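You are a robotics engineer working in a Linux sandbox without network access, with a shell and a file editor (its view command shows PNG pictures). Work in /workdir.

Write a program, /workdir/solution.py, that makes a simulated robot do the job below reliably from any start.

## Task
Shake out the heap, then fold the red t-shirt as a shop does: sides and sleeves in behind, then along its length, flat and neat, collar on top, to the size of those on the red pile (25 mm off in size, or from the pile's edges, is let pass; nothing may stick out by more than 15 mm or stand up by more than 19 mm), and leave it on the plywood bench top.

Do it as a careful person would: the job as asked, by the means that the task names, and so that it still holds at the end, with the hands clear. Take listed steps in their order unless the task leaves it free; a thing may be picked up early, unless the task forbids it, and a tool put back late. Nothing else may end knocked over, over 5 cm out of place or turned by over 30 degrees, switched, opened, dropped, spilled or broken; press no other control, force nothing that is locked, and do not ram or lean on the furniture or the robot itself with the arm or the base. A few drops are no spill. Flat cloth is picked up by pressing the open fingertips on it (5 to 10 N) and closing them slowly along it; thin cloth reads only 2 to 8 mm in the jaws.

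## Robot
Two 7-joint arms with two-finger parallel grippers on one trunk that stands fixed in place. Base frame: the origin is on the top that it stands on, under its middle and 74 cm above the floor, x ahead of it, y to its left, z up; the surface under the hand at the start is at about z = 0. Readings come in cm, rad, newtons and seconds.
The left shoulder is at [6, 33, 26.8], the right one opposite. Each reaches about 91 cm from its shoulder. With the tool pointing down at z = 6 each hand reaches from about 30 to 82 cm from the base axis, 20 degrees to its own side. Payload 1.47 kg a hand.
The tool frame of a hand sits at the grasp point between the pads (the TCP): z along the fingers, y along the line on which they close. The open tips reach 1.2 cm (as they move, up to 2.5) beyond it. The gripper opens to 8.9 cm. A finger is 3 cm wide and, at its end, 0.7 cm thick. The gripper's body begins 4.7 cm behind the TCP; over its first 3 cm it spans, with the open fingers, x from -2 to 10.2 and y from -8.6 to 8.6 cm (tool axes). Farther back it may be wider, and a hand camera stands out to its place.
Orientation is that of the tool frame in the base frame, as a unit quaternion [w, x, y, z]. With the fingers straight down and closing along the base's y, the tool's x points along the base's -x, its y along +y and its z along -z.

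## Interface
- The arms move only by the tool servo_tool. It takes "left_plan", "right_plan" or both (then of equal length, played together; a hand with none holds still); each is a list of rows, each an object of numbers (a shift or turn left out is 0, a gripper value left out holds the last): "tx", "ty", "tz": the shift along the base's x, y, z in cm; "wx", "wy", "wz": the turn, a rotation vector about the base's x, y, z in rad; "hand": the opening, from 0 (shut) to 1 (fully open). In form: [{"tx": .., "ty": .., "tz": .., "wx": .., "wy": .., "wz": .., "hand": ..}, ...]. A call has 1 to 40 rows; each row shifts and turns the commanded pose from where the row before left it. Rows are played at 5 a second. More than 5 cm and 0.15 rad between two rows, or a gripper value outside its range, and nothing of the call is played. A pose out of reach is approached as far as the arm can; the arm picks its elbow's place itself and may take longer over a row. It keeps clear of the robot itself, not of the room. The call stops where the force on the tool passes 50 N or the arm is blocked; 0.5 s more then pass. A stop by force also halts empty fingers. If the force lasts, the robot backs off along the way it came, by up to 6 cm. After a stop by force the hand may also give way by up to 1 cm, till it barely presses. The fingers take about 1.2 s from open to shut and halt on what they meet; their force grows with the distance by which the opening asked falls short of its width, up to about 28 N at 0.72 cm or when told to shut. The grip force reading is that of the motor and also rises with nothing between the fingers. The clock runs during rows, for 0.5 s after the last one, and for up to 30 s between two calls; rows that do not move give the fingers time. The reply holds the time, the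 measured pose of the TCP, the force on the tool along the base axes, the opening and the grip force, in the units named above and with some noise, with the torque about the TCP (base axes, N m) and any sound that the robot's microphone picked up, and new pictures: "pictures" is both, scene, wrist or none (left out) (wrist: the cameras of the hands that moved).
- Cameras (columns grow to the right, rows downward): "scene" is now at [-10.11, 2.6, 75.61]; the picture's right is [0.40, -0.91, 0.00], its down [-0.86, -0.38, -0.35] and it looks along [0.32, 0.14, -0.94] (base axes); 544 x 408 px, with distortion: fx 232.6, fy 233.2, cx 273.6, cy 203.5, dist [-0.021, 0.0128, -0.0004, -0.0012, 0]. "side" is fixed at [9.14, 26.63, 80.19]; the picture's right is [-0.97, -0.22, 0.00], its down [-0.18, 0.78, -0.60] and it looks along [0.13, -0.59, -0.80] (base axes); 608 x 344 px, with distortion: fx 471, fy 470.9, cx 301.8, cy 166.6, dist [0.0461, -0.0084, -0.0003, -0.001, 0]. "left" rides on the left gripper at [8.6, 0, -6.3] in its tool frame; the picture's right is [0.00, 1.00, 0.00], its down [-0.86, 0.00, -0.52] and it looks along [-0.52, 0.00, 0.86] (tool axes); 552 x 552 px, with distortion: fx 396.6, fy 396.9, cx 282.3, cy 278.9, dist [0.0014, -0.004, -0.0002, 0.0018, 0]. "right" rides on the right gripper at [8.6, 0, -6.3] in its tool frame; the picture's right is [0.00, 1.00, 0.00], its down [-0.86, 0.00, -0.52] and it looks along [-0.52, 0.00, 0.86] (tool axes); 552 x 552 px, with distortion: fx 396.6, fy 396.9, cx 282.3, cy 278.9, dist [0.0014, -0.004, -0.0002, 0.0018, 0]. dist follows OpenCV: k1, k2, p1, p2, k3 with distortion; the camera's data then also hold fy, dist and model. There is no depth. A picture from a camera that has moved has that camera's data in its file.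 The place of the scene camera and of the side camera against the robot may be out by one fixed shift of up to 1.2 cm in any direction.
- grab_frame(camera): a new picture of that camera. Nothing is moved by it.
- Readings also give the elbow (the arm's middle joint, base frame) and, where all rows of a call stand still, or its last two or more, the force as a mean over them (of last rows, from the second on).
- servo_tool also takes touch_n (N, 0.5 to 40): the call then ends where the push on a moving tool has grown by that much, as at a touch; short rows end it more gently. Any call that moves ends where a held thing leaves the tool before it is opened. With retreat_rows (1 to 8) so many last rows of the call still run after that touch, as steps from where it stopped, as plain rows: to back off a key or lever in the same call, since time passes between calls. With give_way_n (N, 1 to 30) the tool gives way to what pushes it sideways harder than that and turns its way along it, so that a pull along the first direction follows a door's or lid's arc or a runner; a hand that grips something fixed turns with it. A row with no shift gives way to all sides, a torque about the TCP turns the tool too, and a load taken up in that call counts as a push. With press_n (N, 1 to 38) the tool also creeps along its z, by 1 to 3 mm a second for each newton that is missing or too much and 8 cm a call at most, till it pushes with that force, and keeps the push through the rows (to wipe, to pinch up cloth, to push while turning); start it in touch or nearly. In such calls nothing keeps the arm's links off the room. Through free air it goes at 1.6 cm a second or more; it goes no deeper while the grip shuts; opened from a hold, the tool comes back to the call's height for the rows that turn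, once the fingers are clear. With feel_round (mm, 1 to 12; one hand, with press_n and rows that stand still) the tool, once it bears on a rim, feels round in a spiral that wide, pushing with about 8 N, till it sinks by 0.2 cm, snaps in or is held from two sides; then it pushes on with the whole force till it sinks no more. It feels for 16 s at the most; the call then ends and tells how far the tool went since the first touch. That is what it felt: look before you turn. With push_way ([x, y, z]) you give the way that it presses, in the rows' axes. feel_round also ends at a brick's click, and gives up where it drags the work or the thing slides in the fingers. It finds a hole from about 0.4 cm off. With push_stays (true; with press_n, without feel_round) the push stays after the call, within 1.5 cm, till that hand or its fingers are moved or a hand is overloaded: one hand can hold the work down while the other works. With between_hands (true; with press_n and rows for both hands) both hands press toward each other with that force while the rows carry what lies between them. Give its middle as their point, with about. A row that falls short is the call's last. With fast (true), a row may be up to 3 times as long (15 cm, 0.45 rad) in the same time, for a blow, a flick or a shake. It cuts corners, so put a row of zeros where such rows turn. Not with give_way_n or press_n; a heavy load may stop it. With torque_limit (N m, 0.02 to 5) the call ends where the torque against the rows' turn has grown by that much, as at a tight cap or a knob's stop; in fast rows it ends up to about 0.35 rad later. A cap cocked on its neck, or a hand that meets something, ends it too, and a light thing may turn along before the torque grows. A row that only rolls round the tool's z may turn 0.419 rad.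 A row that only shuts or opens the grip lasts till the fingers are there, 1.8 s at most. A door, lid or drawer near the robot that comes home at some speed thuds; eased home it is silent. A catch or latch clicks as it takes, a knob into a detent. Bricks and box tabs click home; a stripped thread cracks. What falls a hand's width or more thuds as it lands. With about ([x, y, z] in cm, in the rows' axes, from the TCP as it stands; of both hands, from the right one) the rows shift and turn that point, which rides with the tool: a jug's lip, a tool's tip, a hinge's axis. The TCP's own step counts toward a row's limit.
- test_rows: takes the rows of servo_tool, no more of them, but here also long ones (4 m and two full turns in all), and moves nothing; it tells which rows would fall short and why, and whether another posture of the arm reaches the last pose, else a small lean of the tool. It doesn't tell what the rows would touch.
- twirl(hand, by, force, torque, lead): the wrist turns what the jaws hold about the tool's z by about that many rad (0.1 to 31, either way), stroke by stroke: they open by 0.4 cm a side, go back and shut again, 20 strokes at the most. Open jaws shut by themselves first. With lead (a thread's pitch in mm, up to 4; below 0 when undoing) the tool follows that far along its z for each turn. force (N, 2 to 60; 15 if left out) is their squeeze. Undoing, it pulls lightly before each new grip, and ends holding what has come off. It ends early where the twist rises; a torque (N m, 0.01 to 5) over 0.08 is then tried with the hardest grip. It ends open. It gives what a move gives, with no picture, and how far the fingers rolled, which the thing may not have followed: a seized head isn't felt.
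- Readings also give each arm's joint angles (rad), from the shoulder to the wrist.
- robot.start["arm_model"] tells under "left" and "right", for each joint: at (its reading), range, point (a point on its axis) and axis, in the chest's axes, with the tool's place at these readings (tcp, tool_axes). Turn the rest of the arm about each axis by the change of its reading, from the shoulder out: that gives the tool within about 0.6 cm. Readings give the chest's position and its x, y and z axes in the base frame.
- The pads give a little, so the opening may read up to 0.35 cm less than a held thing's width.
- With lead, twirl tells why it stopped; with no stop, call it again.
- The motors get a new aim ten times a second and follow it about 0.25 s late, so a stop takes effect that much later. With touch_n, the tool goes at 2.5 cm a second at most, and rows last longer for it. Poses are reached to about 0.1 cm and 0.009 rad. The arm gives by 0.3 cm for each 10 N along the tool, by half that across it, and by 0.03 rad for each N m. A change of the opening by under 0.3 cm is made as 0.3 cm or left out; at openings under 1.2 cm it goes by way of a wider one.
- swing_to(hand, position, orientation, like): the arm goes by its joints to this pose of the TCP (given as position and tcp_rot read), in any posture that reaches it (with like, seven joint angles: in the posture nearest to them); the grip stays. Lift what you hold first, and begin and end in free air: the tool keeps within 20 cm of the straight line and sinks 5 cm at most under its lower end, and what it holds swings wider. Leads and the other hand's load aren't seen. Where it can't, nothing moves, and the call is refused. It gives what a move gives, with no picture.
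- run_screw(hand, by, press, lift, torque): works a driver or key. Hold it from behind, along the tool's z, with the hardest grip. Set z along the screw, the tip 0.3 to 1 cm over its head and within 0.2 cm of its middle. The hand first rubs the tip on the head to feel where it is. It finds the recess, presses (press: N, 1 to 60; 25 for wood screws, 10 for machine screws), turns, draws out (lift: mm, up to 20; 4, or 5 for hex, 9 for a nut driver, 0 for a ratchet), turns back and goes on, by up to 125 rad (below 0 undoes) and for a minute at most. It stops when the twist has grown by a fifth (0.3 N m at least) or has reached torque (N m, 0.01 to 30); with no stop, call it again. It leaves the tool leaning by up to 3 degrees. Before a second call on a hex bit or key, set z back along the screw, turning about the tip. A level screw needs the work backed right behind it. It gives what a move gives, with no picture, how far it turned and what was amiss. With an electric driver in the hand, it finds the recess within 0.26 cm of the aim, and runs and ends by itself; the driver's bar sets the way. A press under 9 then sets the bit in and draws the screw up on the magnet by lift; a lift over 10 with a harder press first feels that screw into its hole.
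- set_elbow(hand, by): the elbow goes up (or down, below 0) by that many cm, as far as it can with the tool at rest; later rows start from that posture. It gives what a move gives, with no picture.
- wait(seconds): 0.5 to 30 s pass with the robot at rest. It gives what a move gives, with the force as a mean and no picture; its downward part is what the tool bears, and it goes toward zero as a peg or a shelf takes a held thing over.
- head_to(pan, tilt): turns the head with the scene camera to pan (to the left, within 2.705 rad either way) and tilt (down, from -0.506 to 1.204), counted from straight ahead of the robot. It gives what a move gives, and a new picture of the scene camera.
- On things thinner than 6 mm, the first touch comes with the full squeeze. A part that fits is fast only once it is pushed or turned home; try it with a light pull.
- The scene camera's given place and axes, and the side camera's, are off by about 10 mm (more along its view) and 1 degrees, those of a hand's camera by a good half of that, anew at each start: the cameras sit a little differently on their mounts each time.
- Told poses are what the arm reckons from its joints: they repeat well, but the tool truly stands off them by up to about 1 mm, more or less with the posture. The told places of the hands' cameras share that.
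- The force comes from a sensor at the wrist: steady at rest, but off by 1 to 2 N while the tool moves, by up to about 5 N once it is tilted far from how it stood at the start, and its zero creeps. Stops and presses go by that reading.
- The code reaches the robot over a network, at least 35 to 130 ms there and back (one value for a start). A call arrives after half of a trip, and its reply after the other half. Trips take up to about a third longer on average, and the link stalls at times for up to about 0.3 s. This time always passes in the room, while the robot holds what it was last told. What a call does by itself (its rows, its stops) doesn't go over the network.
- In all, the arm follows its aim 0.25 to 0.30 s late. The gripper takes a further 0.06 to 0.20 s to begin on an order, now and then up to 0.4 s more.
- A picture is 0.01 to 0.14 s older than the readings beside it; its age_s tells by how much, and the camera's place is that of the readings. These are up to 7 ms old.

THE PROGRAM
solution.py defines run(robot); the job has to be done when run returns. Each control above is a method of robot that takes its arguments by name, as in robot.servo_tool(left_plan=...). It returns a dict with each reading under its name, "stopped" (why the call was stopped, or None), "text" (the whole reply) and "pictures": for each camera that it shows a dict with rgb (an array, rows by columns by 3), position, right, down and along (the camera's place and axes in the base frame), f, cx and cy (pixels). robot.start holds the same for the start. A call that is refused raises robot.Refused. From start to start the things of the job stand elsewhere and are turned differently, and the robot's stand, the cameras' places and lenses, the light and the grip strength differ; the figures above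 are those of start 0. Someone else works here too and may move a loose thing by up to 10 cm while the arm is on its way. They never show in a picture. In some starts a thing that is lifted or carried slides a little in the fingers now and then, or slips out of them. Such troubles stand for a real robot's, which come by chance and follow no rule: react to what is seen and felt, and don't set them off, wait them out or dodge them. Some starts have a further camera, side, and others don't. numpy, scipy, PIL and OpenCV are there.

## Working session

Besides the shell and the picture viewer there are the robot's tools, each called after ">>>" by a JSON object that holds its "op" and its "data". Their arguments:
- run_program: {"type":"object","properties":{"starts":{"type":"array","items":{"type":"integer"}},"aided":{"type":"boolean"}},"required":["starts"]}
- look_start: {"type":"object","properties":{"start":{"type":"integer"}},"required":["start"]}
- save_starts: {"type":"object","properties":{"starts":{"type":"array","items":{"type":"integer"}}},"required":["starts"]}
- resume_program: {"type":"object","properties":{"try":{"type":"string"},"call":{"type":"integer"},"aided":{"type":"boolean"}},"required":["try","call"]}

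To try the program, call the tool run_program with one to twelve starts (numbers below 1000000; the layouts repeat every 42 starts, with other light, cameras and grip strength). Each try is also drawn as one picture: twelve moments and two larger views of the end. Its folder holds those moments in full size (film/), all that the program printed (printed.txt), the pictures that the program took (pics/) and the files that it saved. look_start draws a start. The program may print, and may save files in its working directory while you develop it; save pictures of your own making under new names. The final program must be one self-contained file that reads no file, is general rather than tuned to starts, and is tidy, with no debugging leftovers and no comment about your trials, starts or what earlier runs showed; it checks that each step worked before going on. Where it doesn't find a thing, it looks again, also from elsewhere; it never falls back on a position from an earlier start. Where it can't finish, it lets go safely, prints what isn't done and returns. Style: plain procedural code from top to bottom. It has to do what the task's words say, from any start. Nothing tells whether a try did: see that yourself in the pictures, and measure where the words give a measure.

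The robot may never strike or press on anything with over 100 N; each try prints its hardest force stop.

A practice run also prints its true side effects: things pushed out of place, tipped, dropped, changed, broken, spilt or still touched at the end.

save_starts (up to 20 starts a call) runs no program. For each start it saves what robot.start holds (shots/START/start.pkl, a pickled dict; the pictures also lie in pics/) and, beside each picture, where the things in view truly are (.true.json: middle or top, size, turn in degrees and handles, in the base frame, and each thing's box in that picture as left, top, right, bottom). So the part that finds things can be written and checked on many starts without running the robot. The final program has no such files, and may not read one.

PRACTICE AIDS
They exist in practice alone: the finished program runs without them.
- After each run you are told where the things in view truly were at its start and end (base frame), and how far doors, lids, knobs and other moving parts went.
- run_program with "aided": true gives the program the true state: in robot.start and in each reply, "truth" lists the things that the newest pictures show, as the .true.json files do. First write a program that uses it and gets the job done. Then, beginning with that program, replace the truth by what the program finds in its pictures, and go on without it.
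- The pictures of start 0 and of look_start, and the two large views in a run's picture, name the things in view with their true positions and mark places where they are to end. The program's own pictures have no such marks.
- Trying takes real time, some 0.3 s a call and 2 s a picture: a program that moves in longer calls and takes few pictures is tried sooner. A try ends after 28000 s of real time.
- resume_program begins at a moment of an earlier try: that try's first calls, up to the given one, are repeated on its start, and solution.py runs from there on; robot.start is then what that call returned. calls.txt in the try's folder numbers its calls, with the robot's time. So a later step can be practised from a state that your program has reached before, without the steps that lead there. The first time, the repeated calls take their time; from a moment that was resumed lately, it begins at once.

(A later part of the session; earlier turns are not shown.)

```bash
cd /workdir; cat dev/p/5_cloth.py
```

```text
# ---------------------------------------------------------------- handling cloth

TIPS = np.array([0.0, 0.0, 2.4])   # where the fingers end, in the tool frame
AHEAD, LEFT = np.eye(3)[:2]
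ALONG, SQUARE, EITHER = 1.0, 1j, -1j   # how the jaws close, against the line between the hands; EITHER is square, twisted or not


def tips(hand):
    p, R = pose(hand)
    return p + R @ TIPS


def lead(keys, jaws=None):
    """Legs of one row each that lead the fingertips of both hands through keys. jaws may be ALONG, SQUARE or EITHER.

    A key holds a point by hand. It may hold "lean" (of the fingers), "step" (cm a row at the most) and "pause".
    """
    ways, dislikes, pauses = {hand: [tips(hand)] for hand in HANDS}, {hand: [] for hand in HANDS}, []
    for key in keys:
        count = int(max(np.linalg.norm(key[hand] - ways[hand][-1]) for hand in HANDS) / key.get("step", 7.5)) + 1
        for hand in HANDS:
            ways[hand] += list(np.linspace(ways[hand][-1], key[hand], count + 1)[1:])
        lines = flat(np.subtract(ways["left"], ways["right"]))
        for hand, line in product(HANDS, lines[-count:]):
            rating = (0.6 if "lean" in key else 0.3) * angle(FINGERS, solid(key.get("lean", 0j), -1.0)) + 40 * over(-CAMERA_SIDE[:, 2])
            if jaws == EITHER:
                rating += 0.8 * off_line(JAW_LINE, solid(jaws * line))
            elif jaws:
                rating += angle(JAW_LINE, solid(jaws * line * np.sign((flat(pose(hand)[1][:, 1]) / (jaws * lines[0])).real)))
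            dislikes[hand].append(rating)
        pauses += [False] * (count - 1) + [key.get("pause", False)]
    legs = choose_poses({hand: ways[hand][1:] for hand in HANDS}, dislikes, TIPS, 120.0)
    return [dict(leg, step=14.0, pause=pause) for leg, pause in zip(legs, pauses)]


def level(span, place, height, line=1j, **more):
    """A key with both hands level, span apart; line is the direction from the right hand to the left."""
    return dict({hand: solid(place + 0.5 * SIDE[hand] * span * line, height) for hand in HANDS}, **more)


def release(away=0j):
    """Legs that open both hands and draw them off the cloth, first in the direction away, and then uncross the arms."""
    low = [hand for hand in HANDS if tips(hand)[2] < 15]
    legs = [dict({hand: shifted(hand, solid(1.7 * away)) for hand in low}, open=dict.fromkeys(HANDS, 3.5), rows=3, step=4.0),
            dict({hand: shifted(hand, solid(3.0 * away, 4.0) - 2 * pose(hand)[1][:, 2]) for hand in low}, step=4.0)]
    for hand in low:
        if SIDE[hand] * tips(hand)[1] < -12:
            legs.append({hand: easy_pose(hand, (tips(hand)[0] - 2.0, 5.0 * SIDE[hand], 20.0)), OTHER[hand]: shifted(OTHER[hand], 18 * UP)})
    return legs


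def look_down(robot, near, first=()):
    """Two pictures from above of the bench round near. The legs first are played beforehand."""
    eyes, dislikes = {}, {}
    for hand in HANDS:
        y = SIDE[hand] * np.clip(SIDE[hand] * near.imag + 16.0, 5.0, 52.0)
        eyes[hand] = [np.array([np.clip(near.real - 1.5, 34.0, 42.0), y, 68.0])]
        gaze = np.array([near.real, 0.8 * y + 0.2 * near.imag, 0.0]) - eyes[hand][0]
        dislikes[hand] = [6 * angle(GAZE, gaze) + 1.2 * angle(CAMERA_SIDE * [1, 1, 0], AHEAD)]
    return list(move(robot, *first, *choose_poses(eyes, dislikes, LENS), pictures="wrist").values())


def look_at(robot, hand, eye, target, first=()):
    """One hand's picture from eye of the bench round target. The legs first are played beforehand."""
    other = next((leg[OTHER[hand]] for leg in first[::-1] if OTHER[hand] in leg), pose(OTHER[hand]))
    station = options_at(hand, eye, 2 * angle(GAZE, solid(target) - eye) + 0.3 * off_line(JAW_LINE, LEFT), LENS, 300)
    pick = easiest_way(hand, [station], [posture(OTHER[hand], *other)[0]], 3.0)[0]
    return [move(robot, *first, {hand: (station["p"][pick], station["R"][pick])}, pictures="wrist")[hand]]


def find_shirt(robot, near, away=0j):
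    """Let go of the shirt and look at it, round near at first and then from elsewhere, until most of its rim is seen."""
    pictures, shirt = look_down(robot, near, release(away)), None
    for place in (28 + 1j * ROOM["middle"], 45 + 1j * (ROOM["middle"] + 30), 45 + 1j * (ROOM["middle"] - 30), None):
        shirt = shirt_in(pictures)
        if place is None or shirt and shirt["seen"] > 0.8:
            break
        pictures += look_down(robot, shirt["places"].mean() if shirt and len(pictures) == 2 else place)
    if not shirt:
        raise Mishap("the shirt was not seen")
    ROOM["shirt"] = shirt["places"]
    return shirt


def pinch_poses(grips, cameras=0j):
    """Poses for grips, and how awkward they are. grips gives, by hand, a place and the direction in which the jaws close.

    cameras is the side on which the hands' cameras should be, if that matters.
    """
    upright = 0.6 * angle(FINGERS, -UP) + 2000 * abs(JAW_LINE[:, 2]) + 200 * over(-0.3 - CAMERA_SIDE[:, 2]) + 150 * over(-CAMERA_SIDE @ solid(cameras))
    ways = {hand: [solid(place, 0.7)] for hand, (place, _) in grips.items()}
    dislikes = {hand: [upright + 1.5 * off_line(JAW_LINE, solid(jaws))] for hand, (_, jaws) in grips.items()}
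    poses = {hand: (p + 1.5 * np.clip(4 * R[2, 0], -1, 1) * R[:, 0], R) for hand, (p, R) in choose_poses(ways, dislikes, TIPS)[0].items()}
    costs, balls, _ = zip(*[strain(hand, *poses[hand]) for hand in grips])
    skew = sum(off_line(poses[hand][1][:, 1], solid(jaws)) + 0.3 * angle(poses[hand][1][:, 2], -UP) for hand, (_, jaws) in grips.items())
    return poses, sum(costs) + 0.03 * skew + (3 * into_each_other(*balls) if len(grips) == 2 else 0)


def pinch(robot, grips, opening=4.5, cameras=0j, clear=6.0):
    """Pick up cloth from the bench. The hands come in clear above it."""
    poses = pinch_poses(grips, cameras)[0]
    move(robot, dict({hand: (p + clear * UP, R) for hand, (p, R) in poses.items()}, open=dict.fromkeys(grips, opening)),
         dict({hand: (p + 2.5 * UP, R) for hand, (p, R) in poses.items()}, step=4.0), dict(poses, step=2.0))
    if any(np.linalg.norm(pose(hand)[0] - p) > 1.5 for hand, (p, _) in poses.items()):
        raise Mishap("a hand did not get down to the shirt")
    move(robot, {"rows": 2}, {"open": dict.fromkeys(grips, 0.0)}, {}, press_n=7.0, push_way=[0, 0, -1])
    for _ in range(2):
        slack = [hand for hand in grips if NOW[hand + "_grasp_force"] < 14.0]
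        if slack:
            move(robot, *[{"open": dict.fromkeys(slack, width)} for width in (0.8, 0.0)], {}, press_n=7.0, push_way=[0, 0, -1])
    if not all(map(holds, grips)):
        raise Mishap("the fingers did not catch the shirt")


def take_trailing(robot, hand, eye, target, first, grip_on):
    """Play the legs first, look from eye at the part of the shirt that trails on the bench, and pinch it where grip_on says."""
    for _ in range(3):
        shirt, first = shirt_in(look_at(robot, hand, eye, target, first)), []
        if not shirt:
            eye, target = eye + 8 * UP, 0.6 * target + 0.4 * flat(tips(OTHER[hand]))
            continue
        try:
            pinch(robot, {hand: grip_on(shirt)})
            log_grip(hand)  # DEV
            return
        except Mishap as mishap:
            print("Trying again:", mishap)
            first = [{"open": {hand: 3.5}, "rows": 3}, {hand: shifted(hand, 9 * UP), "step": 4.5}]
    raise Mishap("the shirt's end was not caught")


def carry(robot, keys, jaws):
    """Lead the shirt through keys; at each pause and at the end, check that both hands still hold it."""
    legs = lead(keys, jaws)
    ends = [k + 1 for k, leg in enumerate(legs) if leg["pause"] or leg is legs[-1]]
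    for first, end in zip([0] + ends, ends):
        move(robot, *legs[first:end], pictures=DEV.get('pics', 'none'))
        if not all(map(holds, HANDS)):
            raise Mishap("the shirt slipped out of a hand")


def hands_apart():
    return np.linalg.norm(tips("left") - tips("right"))


def draw_taut(robot, most, pull):
    """Move the hands apart, by most at the most, until the shirt pulls harder by pull newtons. Gives how far apart they are then."""
    move(robot, dict({hand: shifted(hand, most / 2 * SIDE[hand] * LEFT) for hand in HANDS}, step=0.5), touch_n=pull)
    log('  length', round(hands_apart(), 1), [NOW[h + '_wrist_force'][1] for h in HANDS])  # DEV
    return hands_apart()


def shake(robot, span, place, height, jaws, first=()):
    """Shake the shirt in both hands, span apart. Then bring it gently to a place and height, and draw it taut there."""
    jerks = [level(span - by, 39.0 + 1j * place.imag, max(height + 5.0, 62.0) - drop, step=step)
             for by, drop, step in ((2, 0, 7.5), (7, 10, 14), (1, 0, 14), (7, 10, 14), (2, 0, 14))]
    carry(robot, [*first, *jerks, level(span - 2.0, place, height, step=3.5)], jaws)
    draw_taut(robot, min(14.0, 84.0 - span), 4.5)


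def lay(robot, jaws, end, last=1.7):
    """Lay the shirt, from where it hangs, forth or back as far as end. There the hands sink to the height last."""
    span, (x, y, z) = hands_apart(), (tips("left") + tips("right")) / 2
    stops = [(0.0, x + 1.5 * np.sign(end - x), z - 5.0), (0.5, end, max(z - 2.0 - abs(end - x), 4.0)), (2.5, end, last)]
    carry(robot, [level(span - slack, ahead + 1j * y, height) for slack, ahead, height in stops], jaws)
    return end - 24.0 + 1j * y


def put_down(robot):
    """Bring down whatever hangs from the hands, so that it can be let go."""
    if any(holds(hand) and tips(hand)[2] > 25 for hand in HANDS):
        place = {hand: 40.0 + 1j * (ROOM["middle"] + 20.0 * SIDE[hand]) for hand in HANDS}
        move(robot, *lead([{hand: solid(place[hand], 14.0 if holds(hand) else 40.0) for hand in HANDS}]))


# ---------------------------------------------------------------- shaking out

def pick_up(robot, shirt, headings):
    """Take a part of the shirt that sticks out far toward one of the headings and that a hand gets at easily. Gives that hand."""
    choices = []
    for heading in np.radians(headings):
        tip, inward = corner_of(shirt, np.exp(1j * heading))
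        bulk = (abs(shirt["places"] - tip) < 7.0).sum() / 16 + sum(over(40 - 6 * abs(tip - missed)) for missed in ROOM["missed"])
        for hand in HANDS:
            point = solid(tip + 3.0 * inward, 3.0)
            cost = strain(hand, *easy_pose(hand, point))[0] + 0.2 * over(25 - point[0])
            choices.append((bulk + 10 * cost + 0.2 * np.linalg.norm(point - shoulder_of(hand)), hand, tip, inward))
    _, hand, tip, inward = min(choices, key=lambda choice: choice[0])
    ROOM["missed"].append(tip)
    pinch(robot, {hand: across_edge(tip, inward)}, 6.0, clear=10.0)
    ROOM["missed"].clear()
    log_grip(hand)  # DEV
    return hand


def take_lowest(robot, holder):
    """Let the shirt hang from one hand, trail its lowest end onto the bench and take that with the other hand.

    Gives about how much cloth there is between the hands.
    """
    hand, side = OTHER[holder], SIDE[holder]
    start = (25.0 if ROOM["open_ahead"] else 27.0) + 1j * between(-17.0 * side, ROOM["free"], 16.0)
    end = min(56.0, ROOM["lay_end"] - 1.5) + 1j * between(start.imag + 42.0 * side, ROOM["free"], 6.0)
    travel = end - start
    way = [solid(0.5 * (flat(tips(holder)) + start), max(45.0, tips(holder)[2]))] + [solid(start, z) for z in (88.0, 81.0, 86.0, 82.0)]
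    way += [solid(start + 0.7 * travel, 82.0 - 0.62 * abs(travel)), solid(end, 81.0 - abs(travel))]
    aside = solid(45.0 + 1j * (start.imag - 34.0 * side), 40.0)
    first = [{"open": {hand: 3.5}, "rows": 3 if holds(hand) else 1}] + lead([{holder: point, hand: aside} for point in way])
    near = start + 10 * travel / abs(travel)
    take_trailing(robot, hand, solid(near + 8.0 - 9j * side, 54.0), near + 4.0, first, lambda shirt: across_edge(*corner_of(shirt, -travel)))
    return abs(end - flat(tips(hand))) + tips(holder)[2]


def shake_by_ends(robot, holder):
    """Get the hanging shirt into the hands by two ends that are far apart, shake it and lay it down. Gives how it lies then."""
    y, span = between(0.0, ROOM["free"], 44.0), np.clip(take_lowest(robot, holder) - 16.0, 43.0, 60.0)
    move(robot, *lead([level(span, 40.0 + 1j * y, 60.0), level(span + 16.0, 40.0 + 1j * y, 60.0, step=99.0)], EITHER)[:-1])
    span = draw_taut(robot, min(39.0, 80.0 - span), 2.5)
    shake(robot, span, NEAR + 1j * y, np.clip(112.0 - 0.9 * span, 48.0, 61.0), EITHER)
    return find_shirt(robot, lay(robot, EITHER, ROOM["lay_end"]))


def shake_out(robot):
    """Shake the shirt out until it lies with its shoulders open and within reach. Gives what is read of them."""
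    holder = pick_up(robot, find_shirt(robot, ROOM["shirt"].mean()), range(0, 360, 20))
    take_lowest(robot, holder)
    shirt = shake_by_ends(robot, OTHER[holder])
    for tries_left in range(6, -1, -1):
        shoulders = read_shoulders(shirt)
        if shoulders:
            crossed = over(2.0 - (shoulders["grips"]["left"][0] - shoulders["grips"]["right"][0]).imag)
            log('  shoulders', np.round([g[0] for g in shoulders['grips'].values()]), pinch_poses(shoulders["grips"], shoulders["cameras"])[1].round(1), crossed.round(1))  # DEV
            if pinch_poses(shoulders["grips"], shoulders["cameras"])[1] + 0.2 * crossed < 9.0:
                return shoulders
        if late(0): tries_left = 0  # DEV
        if not tries_left:
            raise Mishap("the shoulders were not found")
        shirt = shake_by_ends(robot, pick_up(robot, shirt, range(140, 221, 20)))


# ---------------------------------------------------------------- spreading

def lay_spread(robot):
    """Lay the shirt, which hangs by one side, across the bench. Gives where its near side is to fold."""
    held = tips(ROOM["collar"])[1]
    return read_spread(find_shirt(robot, lay(robot, SQUARE, ROOM["lay_end"])), held)


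def spread(robot, shoulders):
    """Shake the shirt by its shoulders, change one hand to the hem's corner below the other, and lay the shirt across the bench.

    The same face is up as before. Gives where the near side is to fold.
    """
    hand, side = OTHER[ROOM["collar"]], SIDE[ROOM["collar"]]
    y = between(-12.0 * side, ROOM["free"], 18.0)
    hem = np.clip(6.0 + np.sqrt(over(81.0 ** 2 - (55.0 + side * y) ** 2)), 39.0, min(ROOM["lay_end"] - 4.5, 55.0)) + 1j * y   # its corner within reach
    trailing = min(hem.real - NEAREST, 28.0)
    pinch(robot, shoulders["grips"], cameras=shoulders["cameras"])
    shake(robot, max(hands_apart(), 38.0), hem, 65.0, ALONG)
    lay(robot, ALONG, hem.real - trailing, 62.0 - trailing)
    take_trailing(robot, hand, solid(hem - 5.0, 42.0), hem - 3.0 + 15j * side, [{"open": {hand: 3.5}, "rows": 3}],
                  lambda shirt: across_edge(*corner_of(shirt, 1.0 + 0.8j * side)))
    shake(robot, 58.0, NEAREST + 1j * ROOM["middle"], 58.0, SQUARE)
    return lay_spread(robot)


def lift_by_fold(robot, fold, x, height):
    """Pinch both ends of the near side's fold, lift the shirt, shake it and let it hang at x from that height."""
    collar, across = ROOM["collar"], 1j * np.exp(1j * np.angle(fold["shoulder"] - fold["hem"]))
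    pinch(robot, {collar: (fold["shoulder"], across), OTHER[collar]: (fold["hem"], across)})
    span, y = hands_apart(), 1j * ROOM["middle"]
    shake(robot, span + 2.5, x + y, height, SQUARE, [level(span + 0.5, 35.0 + y, 25.0)])


# ---------------------------------------------------------------- folding

def lay_strip(robot, fold):
    """Lift the shirt, front up, by its near fold, and lay it forth and back, so that both sides and sleeves go beneath."""
    far = min(ROOM["lay_end"] - 1.0, 57.0) + 1j * ROOM["middle"]
    lift_by_fold(robot, fold, far.real - 22.0, 59.0)
    span, widths = hands_apart(), {hand: ROOM["size"][1] + 0.1 - TAPER * (hand != ROOM["collar"]) for hand in HANDS}
    keys = [level(span, far - 22.0, 52.0)]
    for back, up in ((0.0, 1.0), (0.35, 0.75), (0.65, 0.47), (0.93, 0.12), (1.0, 0.0)):
        apart = span - 2.0 * back ** 3
        points = {hand: solid(far + 0.5j * SIDE[hand] * apart - back * (width + 0.3), 1.7 + up * (width - 1.7)) for hand, width in widths.items()}
        keys.append(dict(points, lean=0.6 * back, step=4.0) if back else dict(points, step=5.0, pause=True))
    carry(robot, keys, SQUARE)
    return measure(find_shirt(robot, far - 14.0, -1.0))


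def fold_sides(robot, fold, front):
    """Turn the spread shirt over until it lies smooth and front up, and fold it into a neat strip. Gives that strip."""
    for _ in range(6):
        log('  front', front, true_front_up())  # DEV
        if front and abs(fold["shoulder"] - fold["hem"]) > 57.5:
            strip = lay_strip(robot, fold)
            amiss = faults(strip, LENGTH - 1.0, ROOM["size"][1] - TAPER / 2, (2.0, 2.4, 20.0))
            if not amiss:
                return strip
            print("Folding the sides again:", amiss)
            log('MISHAP', amiss)  # DEV
            near = strip["middle"] + 1j * SIDE[ROOM["collar"]] * strip["along"] * (strip["width"] / 2 - 2.5)
            fold = {"shoulder": near + strip["along"] * (strip["length"] / 2 - 6.0), "hem": near - strip["along"] * (strip["length"] / 2 - 2.5)}
            front = strip["collar"] < 0.8 or strip["rib"] >= 1.5   # a flat collar without its rib shows the back
        if late(1200): break  # DEV
        lift_by_fold(robot, fold, NEAREST, 50.0)
        fold, front = lay_spread(robot), not front
    raise Mishap("the sides did not fold in neatly")


def edge_grips(folded, place, near):
    """Grips on both long edges of the folded shirt, level with place; near is the hand on the robot's side."""
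    outward = -1j * SIDE[ROOM["collar"]] * folded["along"] * (folded["width"] / 2 - 2.2)
    return {near: (place - outward, folded["along"]), OTHER[near]: (place + outward, folded["along"])}


def fold_length(robot, strip):
    """Lift the strip a little where it is to fold, and draw that fold on over the hem, so that the hem's half rolls in beneath."""
    along, side, length = strip["along"], SIDE[ROOM["collar"]], ROOM["size"][0] - 0.8
    fold = strip["middle"] + along * (strip["length"] / 2 - length)
    travel = side * (fold.imag - between(fold.imag - 33.0 * side, ROOM["last"], 0.0))
    back, near = max(5.0, 45.0 - travel), HANDS[int(fold.imag - side * travel / 2 > 0)]
    log('  length fold', near, np.round(fold, 1), round(travel, 1), round(back, 1))  # DEV
    pinch(robot, edge_grips(strip, fold, near), 3.6, cameras=1.0)
    line, fold = flat(tips("left") - tips("right")), flat(tips("left") + tips("right")) / 2
    stops = [(-0.65 * back, 11.0), (-back, 12.0), (travel - 33.0, 13.0), (travel - 23.0, 19.0), (travel - 19.0, 19.0), (travel - 4.0, 4.5), (travel, 2.4)]
    carry(robot, [level(abs(line) + 1.0, fold - by * along, z, line / abs(line), lean=0.6 * along * (z < 5), step=9.0) for by, z in stops], SQUARE)
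    return measure(find_shirt(robot, fold - (travel - length / 2) * along, -0.6 * along))


def look_at_relief(robot, hand, folded):
    """The relief of the folded shirt, from four pictures by one hand's camera."""
    eye = solid(folded["middle"] + 6j * SIDE[hand], 48.0)
    p, R = choose_pose(hand, eye, 6 * angle(GAZE, -UP) + 1.2 * off_line(JAW_LINE, solid(folded["along"])), LENS)
    move(robot, {hand: (p, R), OTHER[hand]: rest_pose(OTHER[hand]), "open": {hand: 0.0}})
    shifts = np.array([[0, 0, 0], [5, 3, 0], [0, 9, 0], [5, 12, 0]]) * [1, -SIDE[hand], 1]
    return relief([move(robot, {hand: (p + shift, R)}, {}, pictures="wrist")[hand] for shift in shifts], folded)


def pat_flat(robot, folded):
    """Pat the folded shirt down wherever it stands highest, and measure it again."""
    hand = HANDS[int(folded["middle"].imag < 0)]
    for rounds_left in (3, 2, 1, 0):
        places, heights = look_at_relief(robot, hand, folded)
        usual, top = np.percentile(heights, [50, 99])
        log('  relief', np.percentile(heights, [10, 25, 50, 75, 90, 99, 100]))  # DEV
        if top < min(usual + 1.4, 3.6) or not rounds_left:
            break
        bumps, legs = [], []
        while len(bumps) < 8 and heights.max() > min(usual + 0.8, 3.0):
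            bumps.append(places[heights.argmax()])
            heights = heights * (abs(places - bumps[-1]) > 4.0)
        log('  pats', np.round(bumps))  # DEV
        for bump in sorted(bumps, key=lambda bump: np.angle((bump - folded["middle"]) / -folded["along"])):
            p, R = pinch_poses({hand: (bump, folded["along"])})[0][hand]
            legs += [{hand: (p + 5.5 * UP, R), "open": {hand: 2.5}}, {hand: (p - 0.2 * UP, R), "step": 3.0}, {}, {hand: (p + 5.5 * UP, R), "step": 6.0}]
        move(robot, *legs)
    return dict(measure(find_shirt(robot, folded["middle"])), bump=top - usual)
```

```bash
cd /workdir; cat dev/p/6_main.py; cat dev/x_full.py; cat dev/devhead.py; cat dev/mk.sh
```

```text
# ---------------------------------------------------------------- the job

def prepare(robot):
    """Look round, and make room for the shirt: the basket waits on the pile."""
    ROOM.update(arms=robot.start["arm_model"], missed=[], basket=None, low=np.array([-19.0, -60.0, -0.5]), high=np.array([66.0, 51.0, 200.0]),
                boxes={"trunk": np.array([[-12, -4, 0], [6, 4, 35.0]]), "neck": np.array([[-14, -4, 0], [2.5, 4, 80]])})
    for hand in sorted(HANDS, key=lambda hand: SIDE[hand] * pose(hand)[0][1]):
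        swing(robot, hand, *rest_pose(hand))
    for height in (56.0, 62.0, 50.0):
        try:
            survey(robot, height)
            break
        except Mishap as mishap:
            print("Looking again:", mishap)
            log('MISHAP', mishap)  # DEV
    else:
        raise Mishap("the things on the bench were not found")
    basket, pile = ROOM["basket"], ROOM["pile"]
    if basket:
        basket["home"] = basket["foot"] = basket["middle"]
        move_basket(robot, at_height(pile["middle"], pile["top"] + 1.0), 6.5)
        set_box("basket", basket["corners"] + (basket["foot"] - basket["middle"])[:2], basket["foot"][2] + basket["top"])
    del ROOM["boxes"]["shirt"]
    plan_work()


def fold_shirt(robot):
    """Shake the shirt out and fold it, anew if need be."""
    call(robot, 'head_to', pan=np.radians(0.4 * ROOM['middle']), tilt=0.8); DEV['pics'] = 'both'  # DEV
    for tries_left in range(7, -1, -1):
        try:
            put_down(robot)
            shoulders = shake_out(robot)
            strip = fold_sides(robot, spread(robot, shoulders), shoulders["front"])
            amiss = faults(pat_flat(robot, fold_length(robot, strip)), *ROOM["size"], (2.2, 1.6, 15.0))
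            if amiss and DEV.get('cap'): log('MISHAP', amiss); return  # DEV
            if not amiss:
                return
            raise Mishap(amiss)
        except Mishap as mishap:
            log('MISHAP', mishap)  # DEV
            if late(-600): raise  # DEV
            if NOW["clock"] > PATIENCE or not tries_left:
                raise
            print("Starting again:", mishap)


def tidy_up(robot):
    """Let go of everything, put the basket back and take the hands away."""
    put_down(robot)
    move(robot, *release(), {hand: rest_pose(hand) for hand in HANDS})
    if ROOM["basket"]:
        ROOM["boxes"].pop("basket", None)
        set_box("shirt", solid(ROOM["shirt"]), 8.0, 1.0)
        move_basket(robot, ROOM["basket"]["home"], 3.0)
        move(robot, {hand: rest_pose(hand) for hand in HANDS})


def run(robot):
    robot = Logged(robot)  # DEV
    NOW.update(robot.start)
    try:
        prepare(robot)
        fold_shirt(robot)
        print("The t-shirt is folded.")
    except Mishap as mishap:
        print("Not done: the t-shirt is not folded as asked;", mishap)
    try:
        tidy_up(robot)
    except Mishap as mishap:
        print("Not done: the bench is not left as it was;", mishap)
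DEV['cap'] = 3300
import time as _time, sys as _sys, pickle as _pickle
np.set_printoptions(suppress=True, precision=1, linewidth=200)
DEV = {'n': 0, 'last': {}, 'truth': {}}
def log(*a):
    with open('log.txt', 'a') as f:
        print(*a, file=f)
def truth(name='red t-shirt'):
    for k, v in DEV['truth'].items():
        if k.startswith(name): return v
def _note(r, tag, args=None):
    t = _time.time()
    log(f"#{DEV['n']} [{t-DEV.setdefault('t0',t):5.0f} cpu {_time.process_time():.1f}] {r.get('clock')} {tag} {r.get('stopped') or ''} {'WARN ' + str(DEV['warn']) if DEV.get('warn') else ''} {'SOUND '+str([l for l in r['text'].splitlines() if 'sound' in l or 'heard' in l]) if ('sound' in r['text'] or 'heard' in r['text']) else ''}")
    with open('calls.pkl', 'ab') as f:
        _pickle.dump(dict({k: v for k, v in r.items() if k != 'pictures'}, n=DEV['n'], tag=tag, args=args, pictures={c: {k: v for k, v in p.items() if k != 'rgb'} for c, p in (r.get('pictures') or {}).items()},
                          ROOM=dict(ROOM) if r.get('pictures') else None), f)
    if args and 'carry' in tag and 'left_plan' in args and 'right_plan' in args: log('      yawed', [round(np.degrees(sum(w['wz'] for w in args[h + '_plan']))) for h in HANDS], 'fingers', [np.round(Rotation.from_quat(np.roll(r[h+'_tcp_rot'], -1)).as_matrix()[:2, 2], 1).tolist() for h in HANDS], 'jaws', [round(np.degrees(np.arctan(np.divide(*Rotation.from_quat(np.roll(r[h+'_tcp_rot'], -1)).as_matrix()[1::-1, 1] + 1e-6)))) for h in HANDS])
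    DEV['n'] += 1; DEV['warn'] = {}
    for h in HANDS:
        if h + '_position' not in r: continue
        v = np.r_[r[h + '_joint angles'], r[h + '_grip_width']]
        if h not in DEV['last'] or np.abs(v - DEV['last'][h]).max() > 0.01:
            log(f"    {h[0]} {r[h+'_position']} F {r.get(h+'_mean force', r[h+'_wrist_force'])} w {r[h+'_grip_width']}/{r[h+'_grasp_force']} q {[round(v,1) for v in r[h+'_joint angles']]} el {[round(v) for v in r[h+'_elbow']]} off {np.linalg.norm(posture(h, np.array(r[h+'_position']), Rotation.from_quat(np.roll(r[h+'_tcp_rot'], -1)).as_matrix())[0][2] - r[h+'_elbow']):.0f} tilt {angle(Rotation.from_quat(np.roll(r[h+'_tcp_rot'], -1)).as_matrix()[:,2], -UP):.0f}")
        DEV['last'][h] = v
    if r.get('pictures'):
        for th in r.get('truth', []):
            DEV['truth'][th['name']] = th
            if th['name'] == 'red t-shirt': log('    T', th['own_corners'], 'neck', th['neck'], 'open', th['lies_open'], 'top', th['top_z'], 'box', th.get('corners') if th['lies_open'] < 0.62 and th['top_z'] < 9 else '', {k: v for k, v in th.items() if k not in ('name', 'own_corners', 'neck', 'lies_open', 'top_z', 'box', 'corners', 'centre')} or '')
            if th['name'].startswith('washing') and th['centre'] != DEV.get('basket'):
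                DEV['basket'] = th['centre']; log('    B', th['centre'], th['yaw'], 'tilt', th['tilt'])
class Logged:
    def __init__(s, robot):
        s._r = robot; s.start = robot.start; s.Refused = robot.Refused
        _note(robot.start, 'start')
    def __getattr__(s, name):
        f = getattr(s._r, name)
        def call(**k):
            fr = _sys._getframe(1); names = []
            while fr and fr.f_code.co_name != 'run' and len(names) < 7:
                names.append(fr.f_code.co_name); fr = fr.f_back
            n = len(k.get('left_plan') or k.get('right_plan') or [])
            try: r = f(**k)
            except s.Refused as e:
                log('REFUSED', name, names, e); raise
            _note(r, f"{name if name != 'servo_tool' else str(n)+'rows'} {'<'.join(x for x in names if x not in ('move', 'call', 'play', 'raise_elbows'))}", k)
            return r
        return call
def log_plan(hand, depth, short, balls, clash, way):
    v = {'walls': (depth.max(), 0.5), 'short': (short.max(), 2.5), 'clash': (clash, 2)}
    for name, (low, high) in ROOM['boxes'].items():
        d = over(BALL_RADII - np.linalg.norm(over(low - balls) + over(balls - high), axis=-1))[..., 3:].max(0)
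        v[f'{name}/{d.argmax()+3}'] = d.max(), 1.0
    W = DEV.setdefault('warn', {})
    for k, (x, lim) in v.items():
        if x > lim: W[hand[0] + ' ' + k] = max(round(float(x), 1), W.get(hand[0] + ' ' + k, 0))
    if way[1]: W[hand[0] + ' long'] = 1
def log_grip(hand):
    if not truth(): return
    d = np.linalg.norm(np.array(truth()['own_corners']) - tips(hand), axis=1)
    log('  grip', hand, ['H0', 'H1', 'S1', 'S0'][d.argmin()], round(d.min(), 1))
def true_front_up():
    if not truth(): return None
    c = np.array(truth()['own_corners'])
    return np.cross(c[1] - c[0], np.array(truth()['neck']) - c[:2].mean(0))[2] > 0
def late(more):
    return _time.time() - DEV['t0'] > DEV.get('cap', 1e9) + more
#!/bin/bash
# dev/mk.sh tail.py  -> solution.py with the dev logging
cd /workdir; cat dev/p/0_head.py dev/devhead.py dev/p/[1-8]_*.py "$@" > solution.py
```

```bash
cd /workdir; export OPENBLAS_NUM_THREADS=1; ls runs | grep 030; python3 dev/flow.py 030 '42 55 56' | cut -c1-220
```

```text
030_start101
030_start42
030_start44
030_start45
030_start46
030_start48
030_start50
030_start52
030_start53
030_start55
030_start56
030_start67
===== 42
  
  @58 MISHAP the fingers did not catch the shirt
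   g:S1 15.4 g:H0 3.0 g:S1 11.7 L72.2@1.8 L74.9@4.3 
  #46@136 cuts [(0, 0.0, 0.0), (0, 0.14, 0.0), (0, 0.0, 0.0)]
   g:H1 3.1 g:S0 11.9 L75.0@1.8 L77.7@5.0 
  #63@191 cuts [(0, 0.0, 0.0), (0, 0.0, 0.0), (0, 0.02, 0.0)]
   g:H0 4.6 g:S1 5.5 L69.6@2.0 L72.2@4.7 
  #77@239 cuts [(0, 0.02, 0.0), (0, 0.0, 0.0), (0, 0.0, 0.0)]
   g:H1 5.7 g:S0 15.1 L70.2@1.7 L73.1@5.0 
  #91@287 cuts [(0, 0.04, 0.1), (0, 0.0, 0.0), (0, 0.0, 0.0)]
  @287 MISHAP the shoulders were not found
   
  end 320 real 4018
===== 55
  g:S1 3.5 g:H0 2.0 g:S1 2.0 L73.9@2.6 L77.8@6.8 
  #44@138 cuts [(139, 0.89, 5.9), (94, 0.78, 0.4), (0, 0.53, 0.1)]
   shoulders [34. -3.j 61.-30.j] 0.2 0.0 
  #49@159 !!! draw_taut<shake<spread<fold_shirt stopped in row 10 (right hand): the held thing left the tool; the commanded 
  @159 MISHAP a move stopped in row 10 (right hand): the held thing left the tool
   g:S0 8.9 g:H0 4.0 g:S0 2.8 L53.3@1.5 L55.5@3.7 
  #67@230 cuts [(75, 0.85, 0.0), (67, 0.69, 0.0), (66, 0.64, 0.0)]
   g:S1 2.6 g:H0 3.6 L71.0@1.6 L73.8@3.2 
  #83@284 cuts [(116, 0.9, 2.7), (86, 0.8, 0.2), (0, 0.0, 0.8)]
   shoulders [36. -1.j 59.-34.j] 0.2 0.0 L41.0@3.5 g:H0 1.3 L63.6@3.4 
  #97@337 spread fits 0.97 off -0.2 area 2626 length 57.3 rib 1.1 False
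  @337 MISHAP the sides did not fold in neatly
  @356 MISHAP the basket's rim was missed
  @371 MISHAP the basket's rim was missed
  @385 MISHAP the basket's rim was missed
  @400 MISHAP the basket's rim was missed
  @415 MISHAP the basket's rim was missed
   
  end 418 real 4692
===== 56
  
  @65 MISHAP the fingers did not catch the shirt
   g:H1 15.7 g:H0 3.0 g:S1 2.6 L71.9@2.8 L75.6@5.3 
  #44@142 cuts [(137, 0.87, 6.9), (92, 0.81, 0.7), (0, 0.45, 0.3)]
   shoulders [33. -1.j 58.-31.j] 0.2 0.0 L39.4@7.3 
  @195 MISHAP the shirt's end was not caught
   g:S0 13.0 g:H1 1.8 g:S0 6.7 L75.0@2.6 L78.9@4.1 
  #88@276 cuts [(0, 0.0, 0.4), (0, 0.0, 0.4), (0, 0.0, 0.0)]
  @276 MISHAP the shoulders were not found
   
  end 310 real 3838
```

```bash
cd /workdir; grep -n "basket" runs/030_start55/log.txt | head -40 | cut -c1-250; sed -n '/^#101 /,/^#112 /p' runs/030_start55/log.txt | cut -c1-250
```

```text
27:  bench 74.5 [-94.5  42.5] False heap [ 17.4 -11.1   0. ] 1803 pile [ 22.1 -67.6   0. ] 4331 basket [27.6 16.7  0. ]
45:  basket {'middle': [31.85, 17.26, 0.0], 'axis': [0.96, 0.28, 0.0], 'length': 29.38, 'width': 18.0, 'top': 7.6} 
47:#12 [   42 cpu 1.0] 26.6 2rows look_closely<find_basket<move_basket<prepare   
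50:#13 [   44 cpu 1.0] 28.1 4rows look_closely<find_basket<move_basket<prepare   
53:  basket at 0.57 [31.8 17.3  0. ] 16.0 [31.3, 19.8, 4.3]
54:  basket choices [51.9, 51.7, 87.4, 87.3, 7.0, 0.8, 6.6, 0.3] right way [[34.0, 9.0, 6.0], [39.0, 5.0, 23.0], [47.0, -4.0, 23.0], [52.0, -15.0, 19.0], [54.0, -27.0, 11.0], [54.0, -39.0, 13.0], [50.0, -50.0, 13.0], [44.0, -60.0, 13.0], [36.0, -68.0
55:#14 [   47 cpu 1.5] 31.1 5rows carry_basket<move_basket<prepare   
59:#15 [   50 cpu 1.6] 33.1 3rows carry_basket<move_basket<prepare   
61:#16 [   52 cpu 1.6] 36.2 12rows carry_basket<move_basket<prepare   
63:#17 [   54 cpu 1.6] 38.0 1rows carry_basket<move_basket<prepare   
65:#18 [   62 cpu 1.7] 43.5 23rows carry_basket<move_basket<prepare   
67:#19 [   65 cpu 1.7] 44.9 10rows carry_basket<move_basket<prepare stopped in row 4 (right hand): the force on the tool changed by as much as was asked; the commanded pose now lies on the row's line, as far along as the tool got  
70:#20 [   69 cpu 1.7] 47.3 6rows carry_basket<move_basket<prepare   
72:#21 [   73 cpu 1.7] 49.6 4rows look_closely<find_basket<move_basket<prepare   
77:#22 [   78 cpu 1.7] 51.9 4rows look_closely<find_basket<move_basket<prepare   
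80:  basket at 0.65 [ 24.1 -64.6   5.4] 16.0 [22.9, -63.0, 9.0]
344:#99 [ 4583 cpu 16.4] 340.5 set_elbow look_closely<find_basket<move_basket<tidy_up   
346:#100 [ 4588 cpu 16.5] 343.0 5rows look_closely<find_basket<move_basket<tidy_up   
349:#101 [ 4591 cpu 16.5] 344.5 4rows look_closely<find_basket<move_basket<tidy_up   
352:  basket at 0.67 [ 23.9 -65.    5.4] 16.0 [22.9, -63.0, 9.0]
353:  basket choices [46.6, 46.4, 81.4, 81.3, 6.9, 1.0, 6.7, 1.0] right way [[22.0, -57.0, 11.0], [26.0, -56.0, 13.0], [34.0, -53.0, 13.0], [42.0, -46.0, 13.0], [49.0, -37.0, 16.0], [52.0, -26.0, 16.0], [52.0, -12.0, 16.0], [49.0, 1.0, 16.0], [41.0, 
354:#102 [ 4596 cpu 17.0] 347.8 6rows carry_basket<move_basket<tidy_up   
358:#103 [ 4597 cpu 17.0] 349.5 set_elbow carry_basket<move_basket<tidy_up   
360:#104 [ 4600 cpu 17.0] 351.5 3rows carry_basket<move_basket<tidy_up   
362:#105 [ 4605 cpu 17.0] 354.8 13rows carry_basket<move_basket<tidy_up   
364:#106 [ 4607 cpu 17.1] 356.4 1rows carry_basket<move_basket<tidy_up   
366:MISHAP the basket's rim was missed
367:#107 [ 4610 cpu 17.1] 359.5 5rows move_basket<tidy_up   
369:#108 [ 4614 cpu 17.1] 361.0 4rows look_closely<find_basket<move_basket<tidy_up   
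373:#109 [ 4617 cpu 17.2] 362.5 4rows look_closely<find_basket<move_basket<tidy_up   
376:  basket at 0.65 [ 24.1 -64.6   5.4] 16.0 [22.9, -63.0, 9.0]
377:  basket choices [45.9, 45.7, 80.8, 80.7, 6.8, 1.0, 6.7, 1.0] right way [[22.0, -57.0, 11.0], [26.0, -56.0, 13.0], [34.0, -52.0, 13.0], [42.0, -46.0, 13.0], [48.0, -37.0, 16.0], [52.0, -25.0, 16.0], [52.0, -12.0, 16.0], [49.0, 1.0, 16.0], [41.0, 
378:#110 [ 4620 cpu 17.8] 364.6 4rows carry_basket<move_basket<tidy_up   
382:#111 [ 4622 cpu 17.8] 366.1 4rows carry_basket<move_basket<tidy_up   
384:#112 [ 4626 cpu 17.8] 369.4 13rows carry_basket<move_basket<tidy_up   
386:#113 [ 4627 cpu 17.8] 371.0 1rows carry_basket<move_basket<tidy_up   
388:MISHAP the basket's rim was missed
389:#114 [ 4630 cpu 17.9] 373.3 5rows move_basket<tidy_up   
391:#115 [ 4634 cpu 17.9] 374.8 4rows look_closely<find_basket<move_basket<tidy_up   
395:#116 [ 4637 cpu 18.0] 376.3 4rows look_closely<find_basket<move_basket<tidy_up   
#101 [ 4591 cpu 16.5] 344.5 4rows look_closely<find_basket<move_basket<tidy_up   
    r [21.89, -66.92, 47.19] F [0.4, -0.3, 0.0] w 0.0/23.0 q [0.0, -0.5, -0.7, 1.7, -0.5, 1.8, 0.9] el [-4, -36, 55] off 11 tilt 13
    T [[66.5, -32.0, 0.3], [26.7, -27.8, 0.3], [18.4, 22.2, 0.1], [66.4, 20.6, 0.3]] neck [52.2, 34.6, 0.2] open 0.74 top 3.4 box  
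  basket at 0.67 [ 23.9 -65.    5.4] 16.0 [22.9, -63.0, 9.0]
  basket choices [46.6, 46.4, 81.4, 81.3, 6.9, 1.0, 6.7, 1.0] right way [[22.0, -57.0, 11.0], [26.0, -56.0, 13.0], [34.0, -53.0, 13.0], [42.0, -46.0, 13.0], [49.0, -37.0, 16.0], [52.0, -26.0, 16.0], [52.0, -12.0, 16.0], [49.0, 1.0, 16.0], [41.0, 14.0
#102 [ 4596 cpu 17.0] 347.8 6rows carry_basket<move_basket<tidy_up   
      yawed [0, 105] fingers [[0.2, -0.0], [-0.0, -0.0]] jaws [90, -74]
    l [40.08, 33.97, 61.88] F [0.3, -0.1, 0.1] w 3.53/0.1 q [0.3, -0.2, -0.2, 1.1, -0.1, 2.0, 0.0] el [5, 34, 57] off 2 tilt 13
    r [21.62, -56.94, 29.2] F [0.1, 0.2, -0.2] w 4.93/0.0 q [0.2, -1.1, -0.7, 2.4, -0.6, 1.7, -0.5] el [-17, -42, 44] off 27 tilt 0
#103 [ 4597 cpu 17.0] 349.5 set_elbow carry_basket<move_basket<tidy_up   
    r [21.64, -56.9, 29.18] F [0.1, -0.2, 0.0] w 4.93/0.1 q [-0.7, -0.7, -0.3, 2.4, -0.2, 1.4, -1.1] el [-7, -25, 52] off 6 tilt 0
#104 [ 4600 cpu 17.0] 351.5 3rows carry_basket<move_basket<tidy_up   
    r [21.51, -57.11, 17.22] F [0.0, 0.0, 0.0] w 4.93/0.0 q [-0.7, -0.6, -0.3, 2.7, -0.2, 1.0, -1.1] el [-5, -26, 54] off 6 tilt 0
#105 [ 4605 cpu 17.0] 354.8 13rows carry_basket<move_basket<tidy_up   
    r [21.65, -57.0, 11.29] F [-0.2, 0.5, 0.0] w 4.93/0.1 q [-0.6, -0.5, -0.4, 2.8, -0.2, 0.8, -1.1] el [-3, -29, 55] off 5 tilt 0
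#106 [ 4607 cpu 17.1] 356.4 1rows carry_basket<move_basket<tidy_up   
    r [21.64, -56.99, 11.3] F [-0.16, 0.1, 0.01] w 0.0/22.1 q [-0.6, -0.5, -0.4, 2.8, -0.2, 0.8, -1.1] el [-3, -29, 55] off 5 tilt 0
MISHAP the basket's rim was missed
#107 [ 4610 cpu 17.1] 359.5 5rows move_basket<tidy_up   
    r [21.6, -56.97, 17.25] F [-0.1, 0.1, -0.2] w 3.49/0.0 q [-0.7, -0.6, -0.3, 2.7, -0.2, 1.0, -1.1] el [-5, -26, 54] off 6 tilt 0
#108 [ 4614 cpu 17.1] 361.0 4rows look_closely<find_basket<move_basket<tidy_up   
    l [42.99, 31.08, 33.98] F [0.9, -0.1, 0.3] w 3.53/0.0 q [0.3, -0.4, -0.2, 2.1, -0.1, 1.4, 0.1] el [1, 36, 56] off 3 tilt 0
    r [26.85, -64.17, 47.18] F [-0.4, -0.1, 0.0] w 0.0/23.1 q [-0.7, -0.4, -0.3, 1.7, 0.1, 1.6, -0.5] el [1, -30, 56] off 4 tilt 13
    T [[66.5, -32.0, 0.3], [26.7, -27.8, 0.3], [18.4, 22.2, 0.1], [66.4, 20.6, 0.3]] neck [52.2, 34.6, 0.2] open 0.74 top 3.4 box  
#109 [ 4617 cpu 17.2] 362.5 4rows look_closely<find_basket<move_basket<tidy_up   
    r [16.47, -70.03, 47.18] F [-0.6, 0.3, -0.1] w 0.0/22.6 q [-0.8, -0.3, -0.5, 1.6, 0.1, 1.7, -0.7] el [1, -32, 56] off 5 tilt 13
    T [[66.5, -32.0, 0.3], [26.7, -27.8, 0.3], [18.4, 22.2, 0.1], [66.4, 20.6, 0.3]] neck [52.2, 34.6, 0.2] open 0.74 top 3.4 box  
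  basket at 0.65 [ 24.1 -64.6   5.4] 16.0 [22.9, -63.0, 9.0]
  basket choices [45.9, 45.7, 80.8, 80.7, 6.8, 1.0, 6.7, 1.0] right way [[22.0, -57.0, 11.0], [26.0, -56.0, 13.0], [34.0, -52.0, 13.0], [42.0, -46.0, 13.0], [48.0, -37.0, 16.0], [52.0, -25.0, 16.0], [52.0, -12.0, 16.0], [49.0, 1.0, 16.0], [41.0, 14.0
#110 [ 4620 cpu 17.8] 364.6 4rows carry_basket<move_basket<tidy_up   
      yawed [0, 46] fingers [[0.2, 0.0], [-0.0, -0.0]] jaws [-90, -74]
    l [39.96, 33.97, 62.01] F [0.8, 0.1, -0.5] w 3.53/0.0 q [0.3, -0.2, -0.2, 1.1, -0.1, 2.0, 0.0] el [6, 34, 56] off 1 tilt 13
    r [21.8, -56.56, 29.22] F [-0.3, -0.1, 0.0] w 4.97/0.1 q [-0.6, -0.7, -0.2, 2.4, -0.2, 1.4, -1.1] el [-7, -25, 52] off 6 tilt 0
#111 [ 4622 cpu 17.8] 366.1 4rows carry_basket<move_basket<tidy_up   
    r [21.79, -56.55, 17.24] F [-0.2, 0.1, -0.1] w 4.97/0.1 q [-0.7, -0.6, -0.3, 2.7, -0.2, 1.0, -1.1] el [-5, -26, 54] off 5 tilt 0
#112 [ 4626 cpu 17.8] 369.4 13rows carry_basket<move_basket<tidy_up   
```

```bash
cd /workdir; sed -n '/^#47 /,/^#62 /p' runs/030_start56/log.txt | cut -c1-260
```

```text
#47 [ 1896 cpu 7.8] 155.1 25rows carry<shake<spread<fold_shirt   
      yawed [-15, -70] fingers [[0.8, 0.0], [0.6, 0.0]] jaws [-90, -90]
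    l [52.87, 6.67, 66.04] F [1.7, -4.2, 0.7] w 0.31/27.8 q [0.5, -0.1, 0.2, 1.2, -0.6, 1.3, 0.7] el [8, 30, 56] off 0 tilt 52
    r [53.24, -30.69, 66.51] F [0.1, 1.4, -0.3] w 0.36/27.9 q [-0.1, -0.1, 0.1, 1.2, 0.0, 1.4, 0.0] el [7, -32, 57] off 1 tilt 39
    T [[60.4, 6.9, 7.6], [60.3, -30.0, 11.0], [55.0, -31.1, 51.9], [53.7, 7.1, 50.6]] neck [53.0, -10.9, 59.7] open 0.1 top 67.0 box  
#48 [ 1920 cpu 7.9] 156.9 14rows draw_taut<shake<spread<fold_shirt stopped in row 5 (right hand): the force on the tool changed by as much as was asked; the commanded pose now lies on the row's line, as far along as the tool got  
    l [52.77, 7.87, 66.04] F [1.8, -7.3, 1.0] w 0.31/27.5 q [0.5, -0.1, 0.2, 1.3, -0.5, 1.2, 0.7] el [8, 31, 56] off 0 tilt 51
    r [53.23, -31.55, 66.44] F [0.3, 4.5, -0.3] w 0.36/27.6 q [-0.1, -0.2, 0.1, 1.2, 0.0, 1.4, 0.0] el [7, -32, 57] off 0 tilt 38
  length 39.4 [-7.3, 4.5]
#49 [ 1970 cpu 8.0] 159.8 7rows carry<lay<spread<fold_shirt   
      yawed [0, -1] fingers [[0.0, 0.0], [-0.4, -0.0]] jaws [-90, 90]
    l [27.18, 6.86, 36.41] F [0.1, -1.5, -0.8] w 0.31/28.0 q [0.6, -0.5, 0.2, 2.1, 0.1, 1.5, 0.8] el [-2, 37, 55] off 4 tilt 0
    r [28.17, -30.5, 36.19] F [0.1, 1.2, -0.2] w 0.36/28.0 q [-0.1, -0.5, 0.1, 2.1, 0.1, 2.0, 0.0] el [-2, -32, 55] off 2 tilt 26
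    T [[62.4, 8.5, 0.3], [58.8, -32.7, 1.7], [21.7, -33.7, 21.9], [26.8, 8.9, 18.1]] neck [24.0, -10.6, 29.3] open 0.47 top 36.5 box  
#50 [ 2023 cpu 8.1] 162.2 6rows look_at<take_trailing<spread<fold_shirt   
    r [44.32, -10.32, 32.98] F [0.3, 0.2, 0.0] w 3.43/0.0 q [0.0, -0.5, 0.4, 2.3, 0.3, 0.8, 0.3] el [-4, -31, 55] off 7 tilt 25
    T [[64.1, 8.6, 0.2], [54.6, -33.0, 1.7], [17.3, -19.1, 1.2], [26.2, 10.4, 18.4]] neck [25.3, 7.1, 16.5] open 0.46 top 35.2 box  
  ROOMLESS pinch take_trailing right [ 44. -10.  33.] [63.  9.  9.] [0.  0.  0.  0.  0.  0.  0.  0.  0.  1.1] [-1.  3.  7. 12. 16. 20. 23. 26. 28. 30.] 1.1
#51 [ 2051 cpu 8.2] 163.7 3rows pinch<take_trailing<spread<fold_shirt  WARN {'r walls': 1.1} 
    r [58.25, 4.4, 15.25] F [0.3, -0.1, -0.2] w 4.44/0.2 q [0.1, 0.6, 0.6, 1.7, -0.6, 0.8, 0.8] el [25, -28, 50] off 7 tilt 16
#52 [ 2071 cpu 8.2] 164.8 set_elbow pinch<take_trailing<spread<fold_shirt   
    r [58.36, 4.42, 15.25] F [0.5, 0.1, 0.4] w 4.44/0.1 q [0.3, 0.5, 0.4, 1.7, -0.4, 0.7, 0.7] el [23, -26, 50] off 4 tilt 17
  ROOMLESS pinch take_trailing right [58.  4. 15.] [63.  9.  9.] [0.  0.  0.  0.  0.  0.  0.  1.1] [22. 22. 22. 22. 23. 25. 26. 28.] 1.1
#53 [ 2110 cpu 8.2] 166.9 3rows pinch<take_trailing<spread<fold_shirt  WARN {'r walls': 1.1} 
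    r [56.56, 8.12, 10.97] F [0.2, -0.2, 0.4] w 4.44/0.0 q [0.4, 0.6, 0.4, 1.6, -0.5, 0.7, 0.8] el [25, -23, 48] off 4 tilt 14
#54 [ 2127 cpu 8.2] 167.9 set_elbow pinch<take_trailing<spread<fold_shirt   
  ROOMLESS pinch take_trailing right [57.  8. 11.] [63.  9.  9.] [0.  0.  0.  0.  0.  0.  1.1] [23. 23. 23. 24. 25. 26. 28.] 1.1
#55 [ 2145 cpu 8.2] 169.0 2rows pinch<take_trailing<spread<fold_shirt  WARN {'r walls': 1.1} 
    r [52.57, 8.7, 10.14] F [0.6, 0.0, 0.5] w 4.44/0.1 q [0.4, 0.6, 0.4, 1.8, -0.5, 0.7, 0.8] el [23, -23, 49] off 4 tilt 14
#56 [ 2163 cpu 8.3] 170.0 set_elbow pinch<take_trailing<spread<fold_shirt   
  ROOMLESS pinch take_trailing right [53.  9. 10.] [63.  9.  9.] [0.  0.  0.  0.  0.  0.  0.  1.1] [24. 24. 25. 26. 26. 27. 28. 28.] 1.1
#57 [ 2191 cpu 8.3] 171.7 1rows pinch<take_trailing<spread<fold_shirt  WARN {'r walls': 1.1} 
    r [57.66, 9.11, 9.73] F [0.4, 0.1, 0.5] w 4.44/0.0 q [0.4, 0.7, 0.4, 1.5, -0.5, 0.8, 0.7] el [26, -22, 46] off 4 tilt 13
#58 [ 2253 cpu 8.3] 175.1 8rows look_at<take_trailing<spread<fold_shirt   
    r [44.82, -6.5, 34.47] F [-0.1, 0.0, 0.2] w 3.43/0.0 q [0.2, -0.3, 0.3, 2.1, 0.1, 1.0, 1.0] el [1, -32, 56] off 3 tilt 20
    T [[64.1, 8.6, 0.2], [54.6, -33.0, 1.7], [17.3, -19.1, 1.2], [26.1, 10.4, 18.4]] neck [25.3, 7.1, 16.4] open 0.46 top 35.2 box  
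  ROOMLESS pinch take_trailing right [45. -6. 34.] [63.  9.  9.] [0.  0.  0.  0.  0.  0.  0.  0.  0.  1.3] [ 4.  7. 10. 14. 17. 20. 22. 25. 27. 28.] 1.3
#59 [ 2290 cpu 8.4] 177.2 3rows pinch<take_trailing<spread<fold_shirt  WARN {'r walls': 1.3} 
    r [58.57, 5.19, 15.87] F [-0.1, 0.2, 0.2] w 4.44/0.2 q [0.3, 0.5, 0.4, 1.6, -0.4, 0.8, 0.8] el [23, -25, 50] off 4 tilt 15
#60 [ 2304 cpu 8.4] 178.2 set_elbow pinch<take_trailing<spread<fold_shirt   
  ROOMLESS pinch take_trailing right [59.  5. 16.] [63.  9.  9.] [0.  0.  0.  0.  0.  0.  0.  1.3] [22. 22. 22. 23. 23. 25. 27. 28.] 1.3
#61 [ 2332 cpu 8.4] 180.3 3rows pinch<take_trailing<spread<fold_shirt  WARN {'r walls': 1.3} 
    r [56.69, 8.09, 10.9] F [0.2, 0.1, 0.4] w 4.44/0.0 q [0.4, 0.6, 0.4, 1.6, -0.5, 0.8, 0.8] el [25, -23, 48] off 5 tilt 13
#62 [ 2347 cpu 8.4] 181.6 set_elbow pinch<take_trailing<spread<fold_shirt   
```

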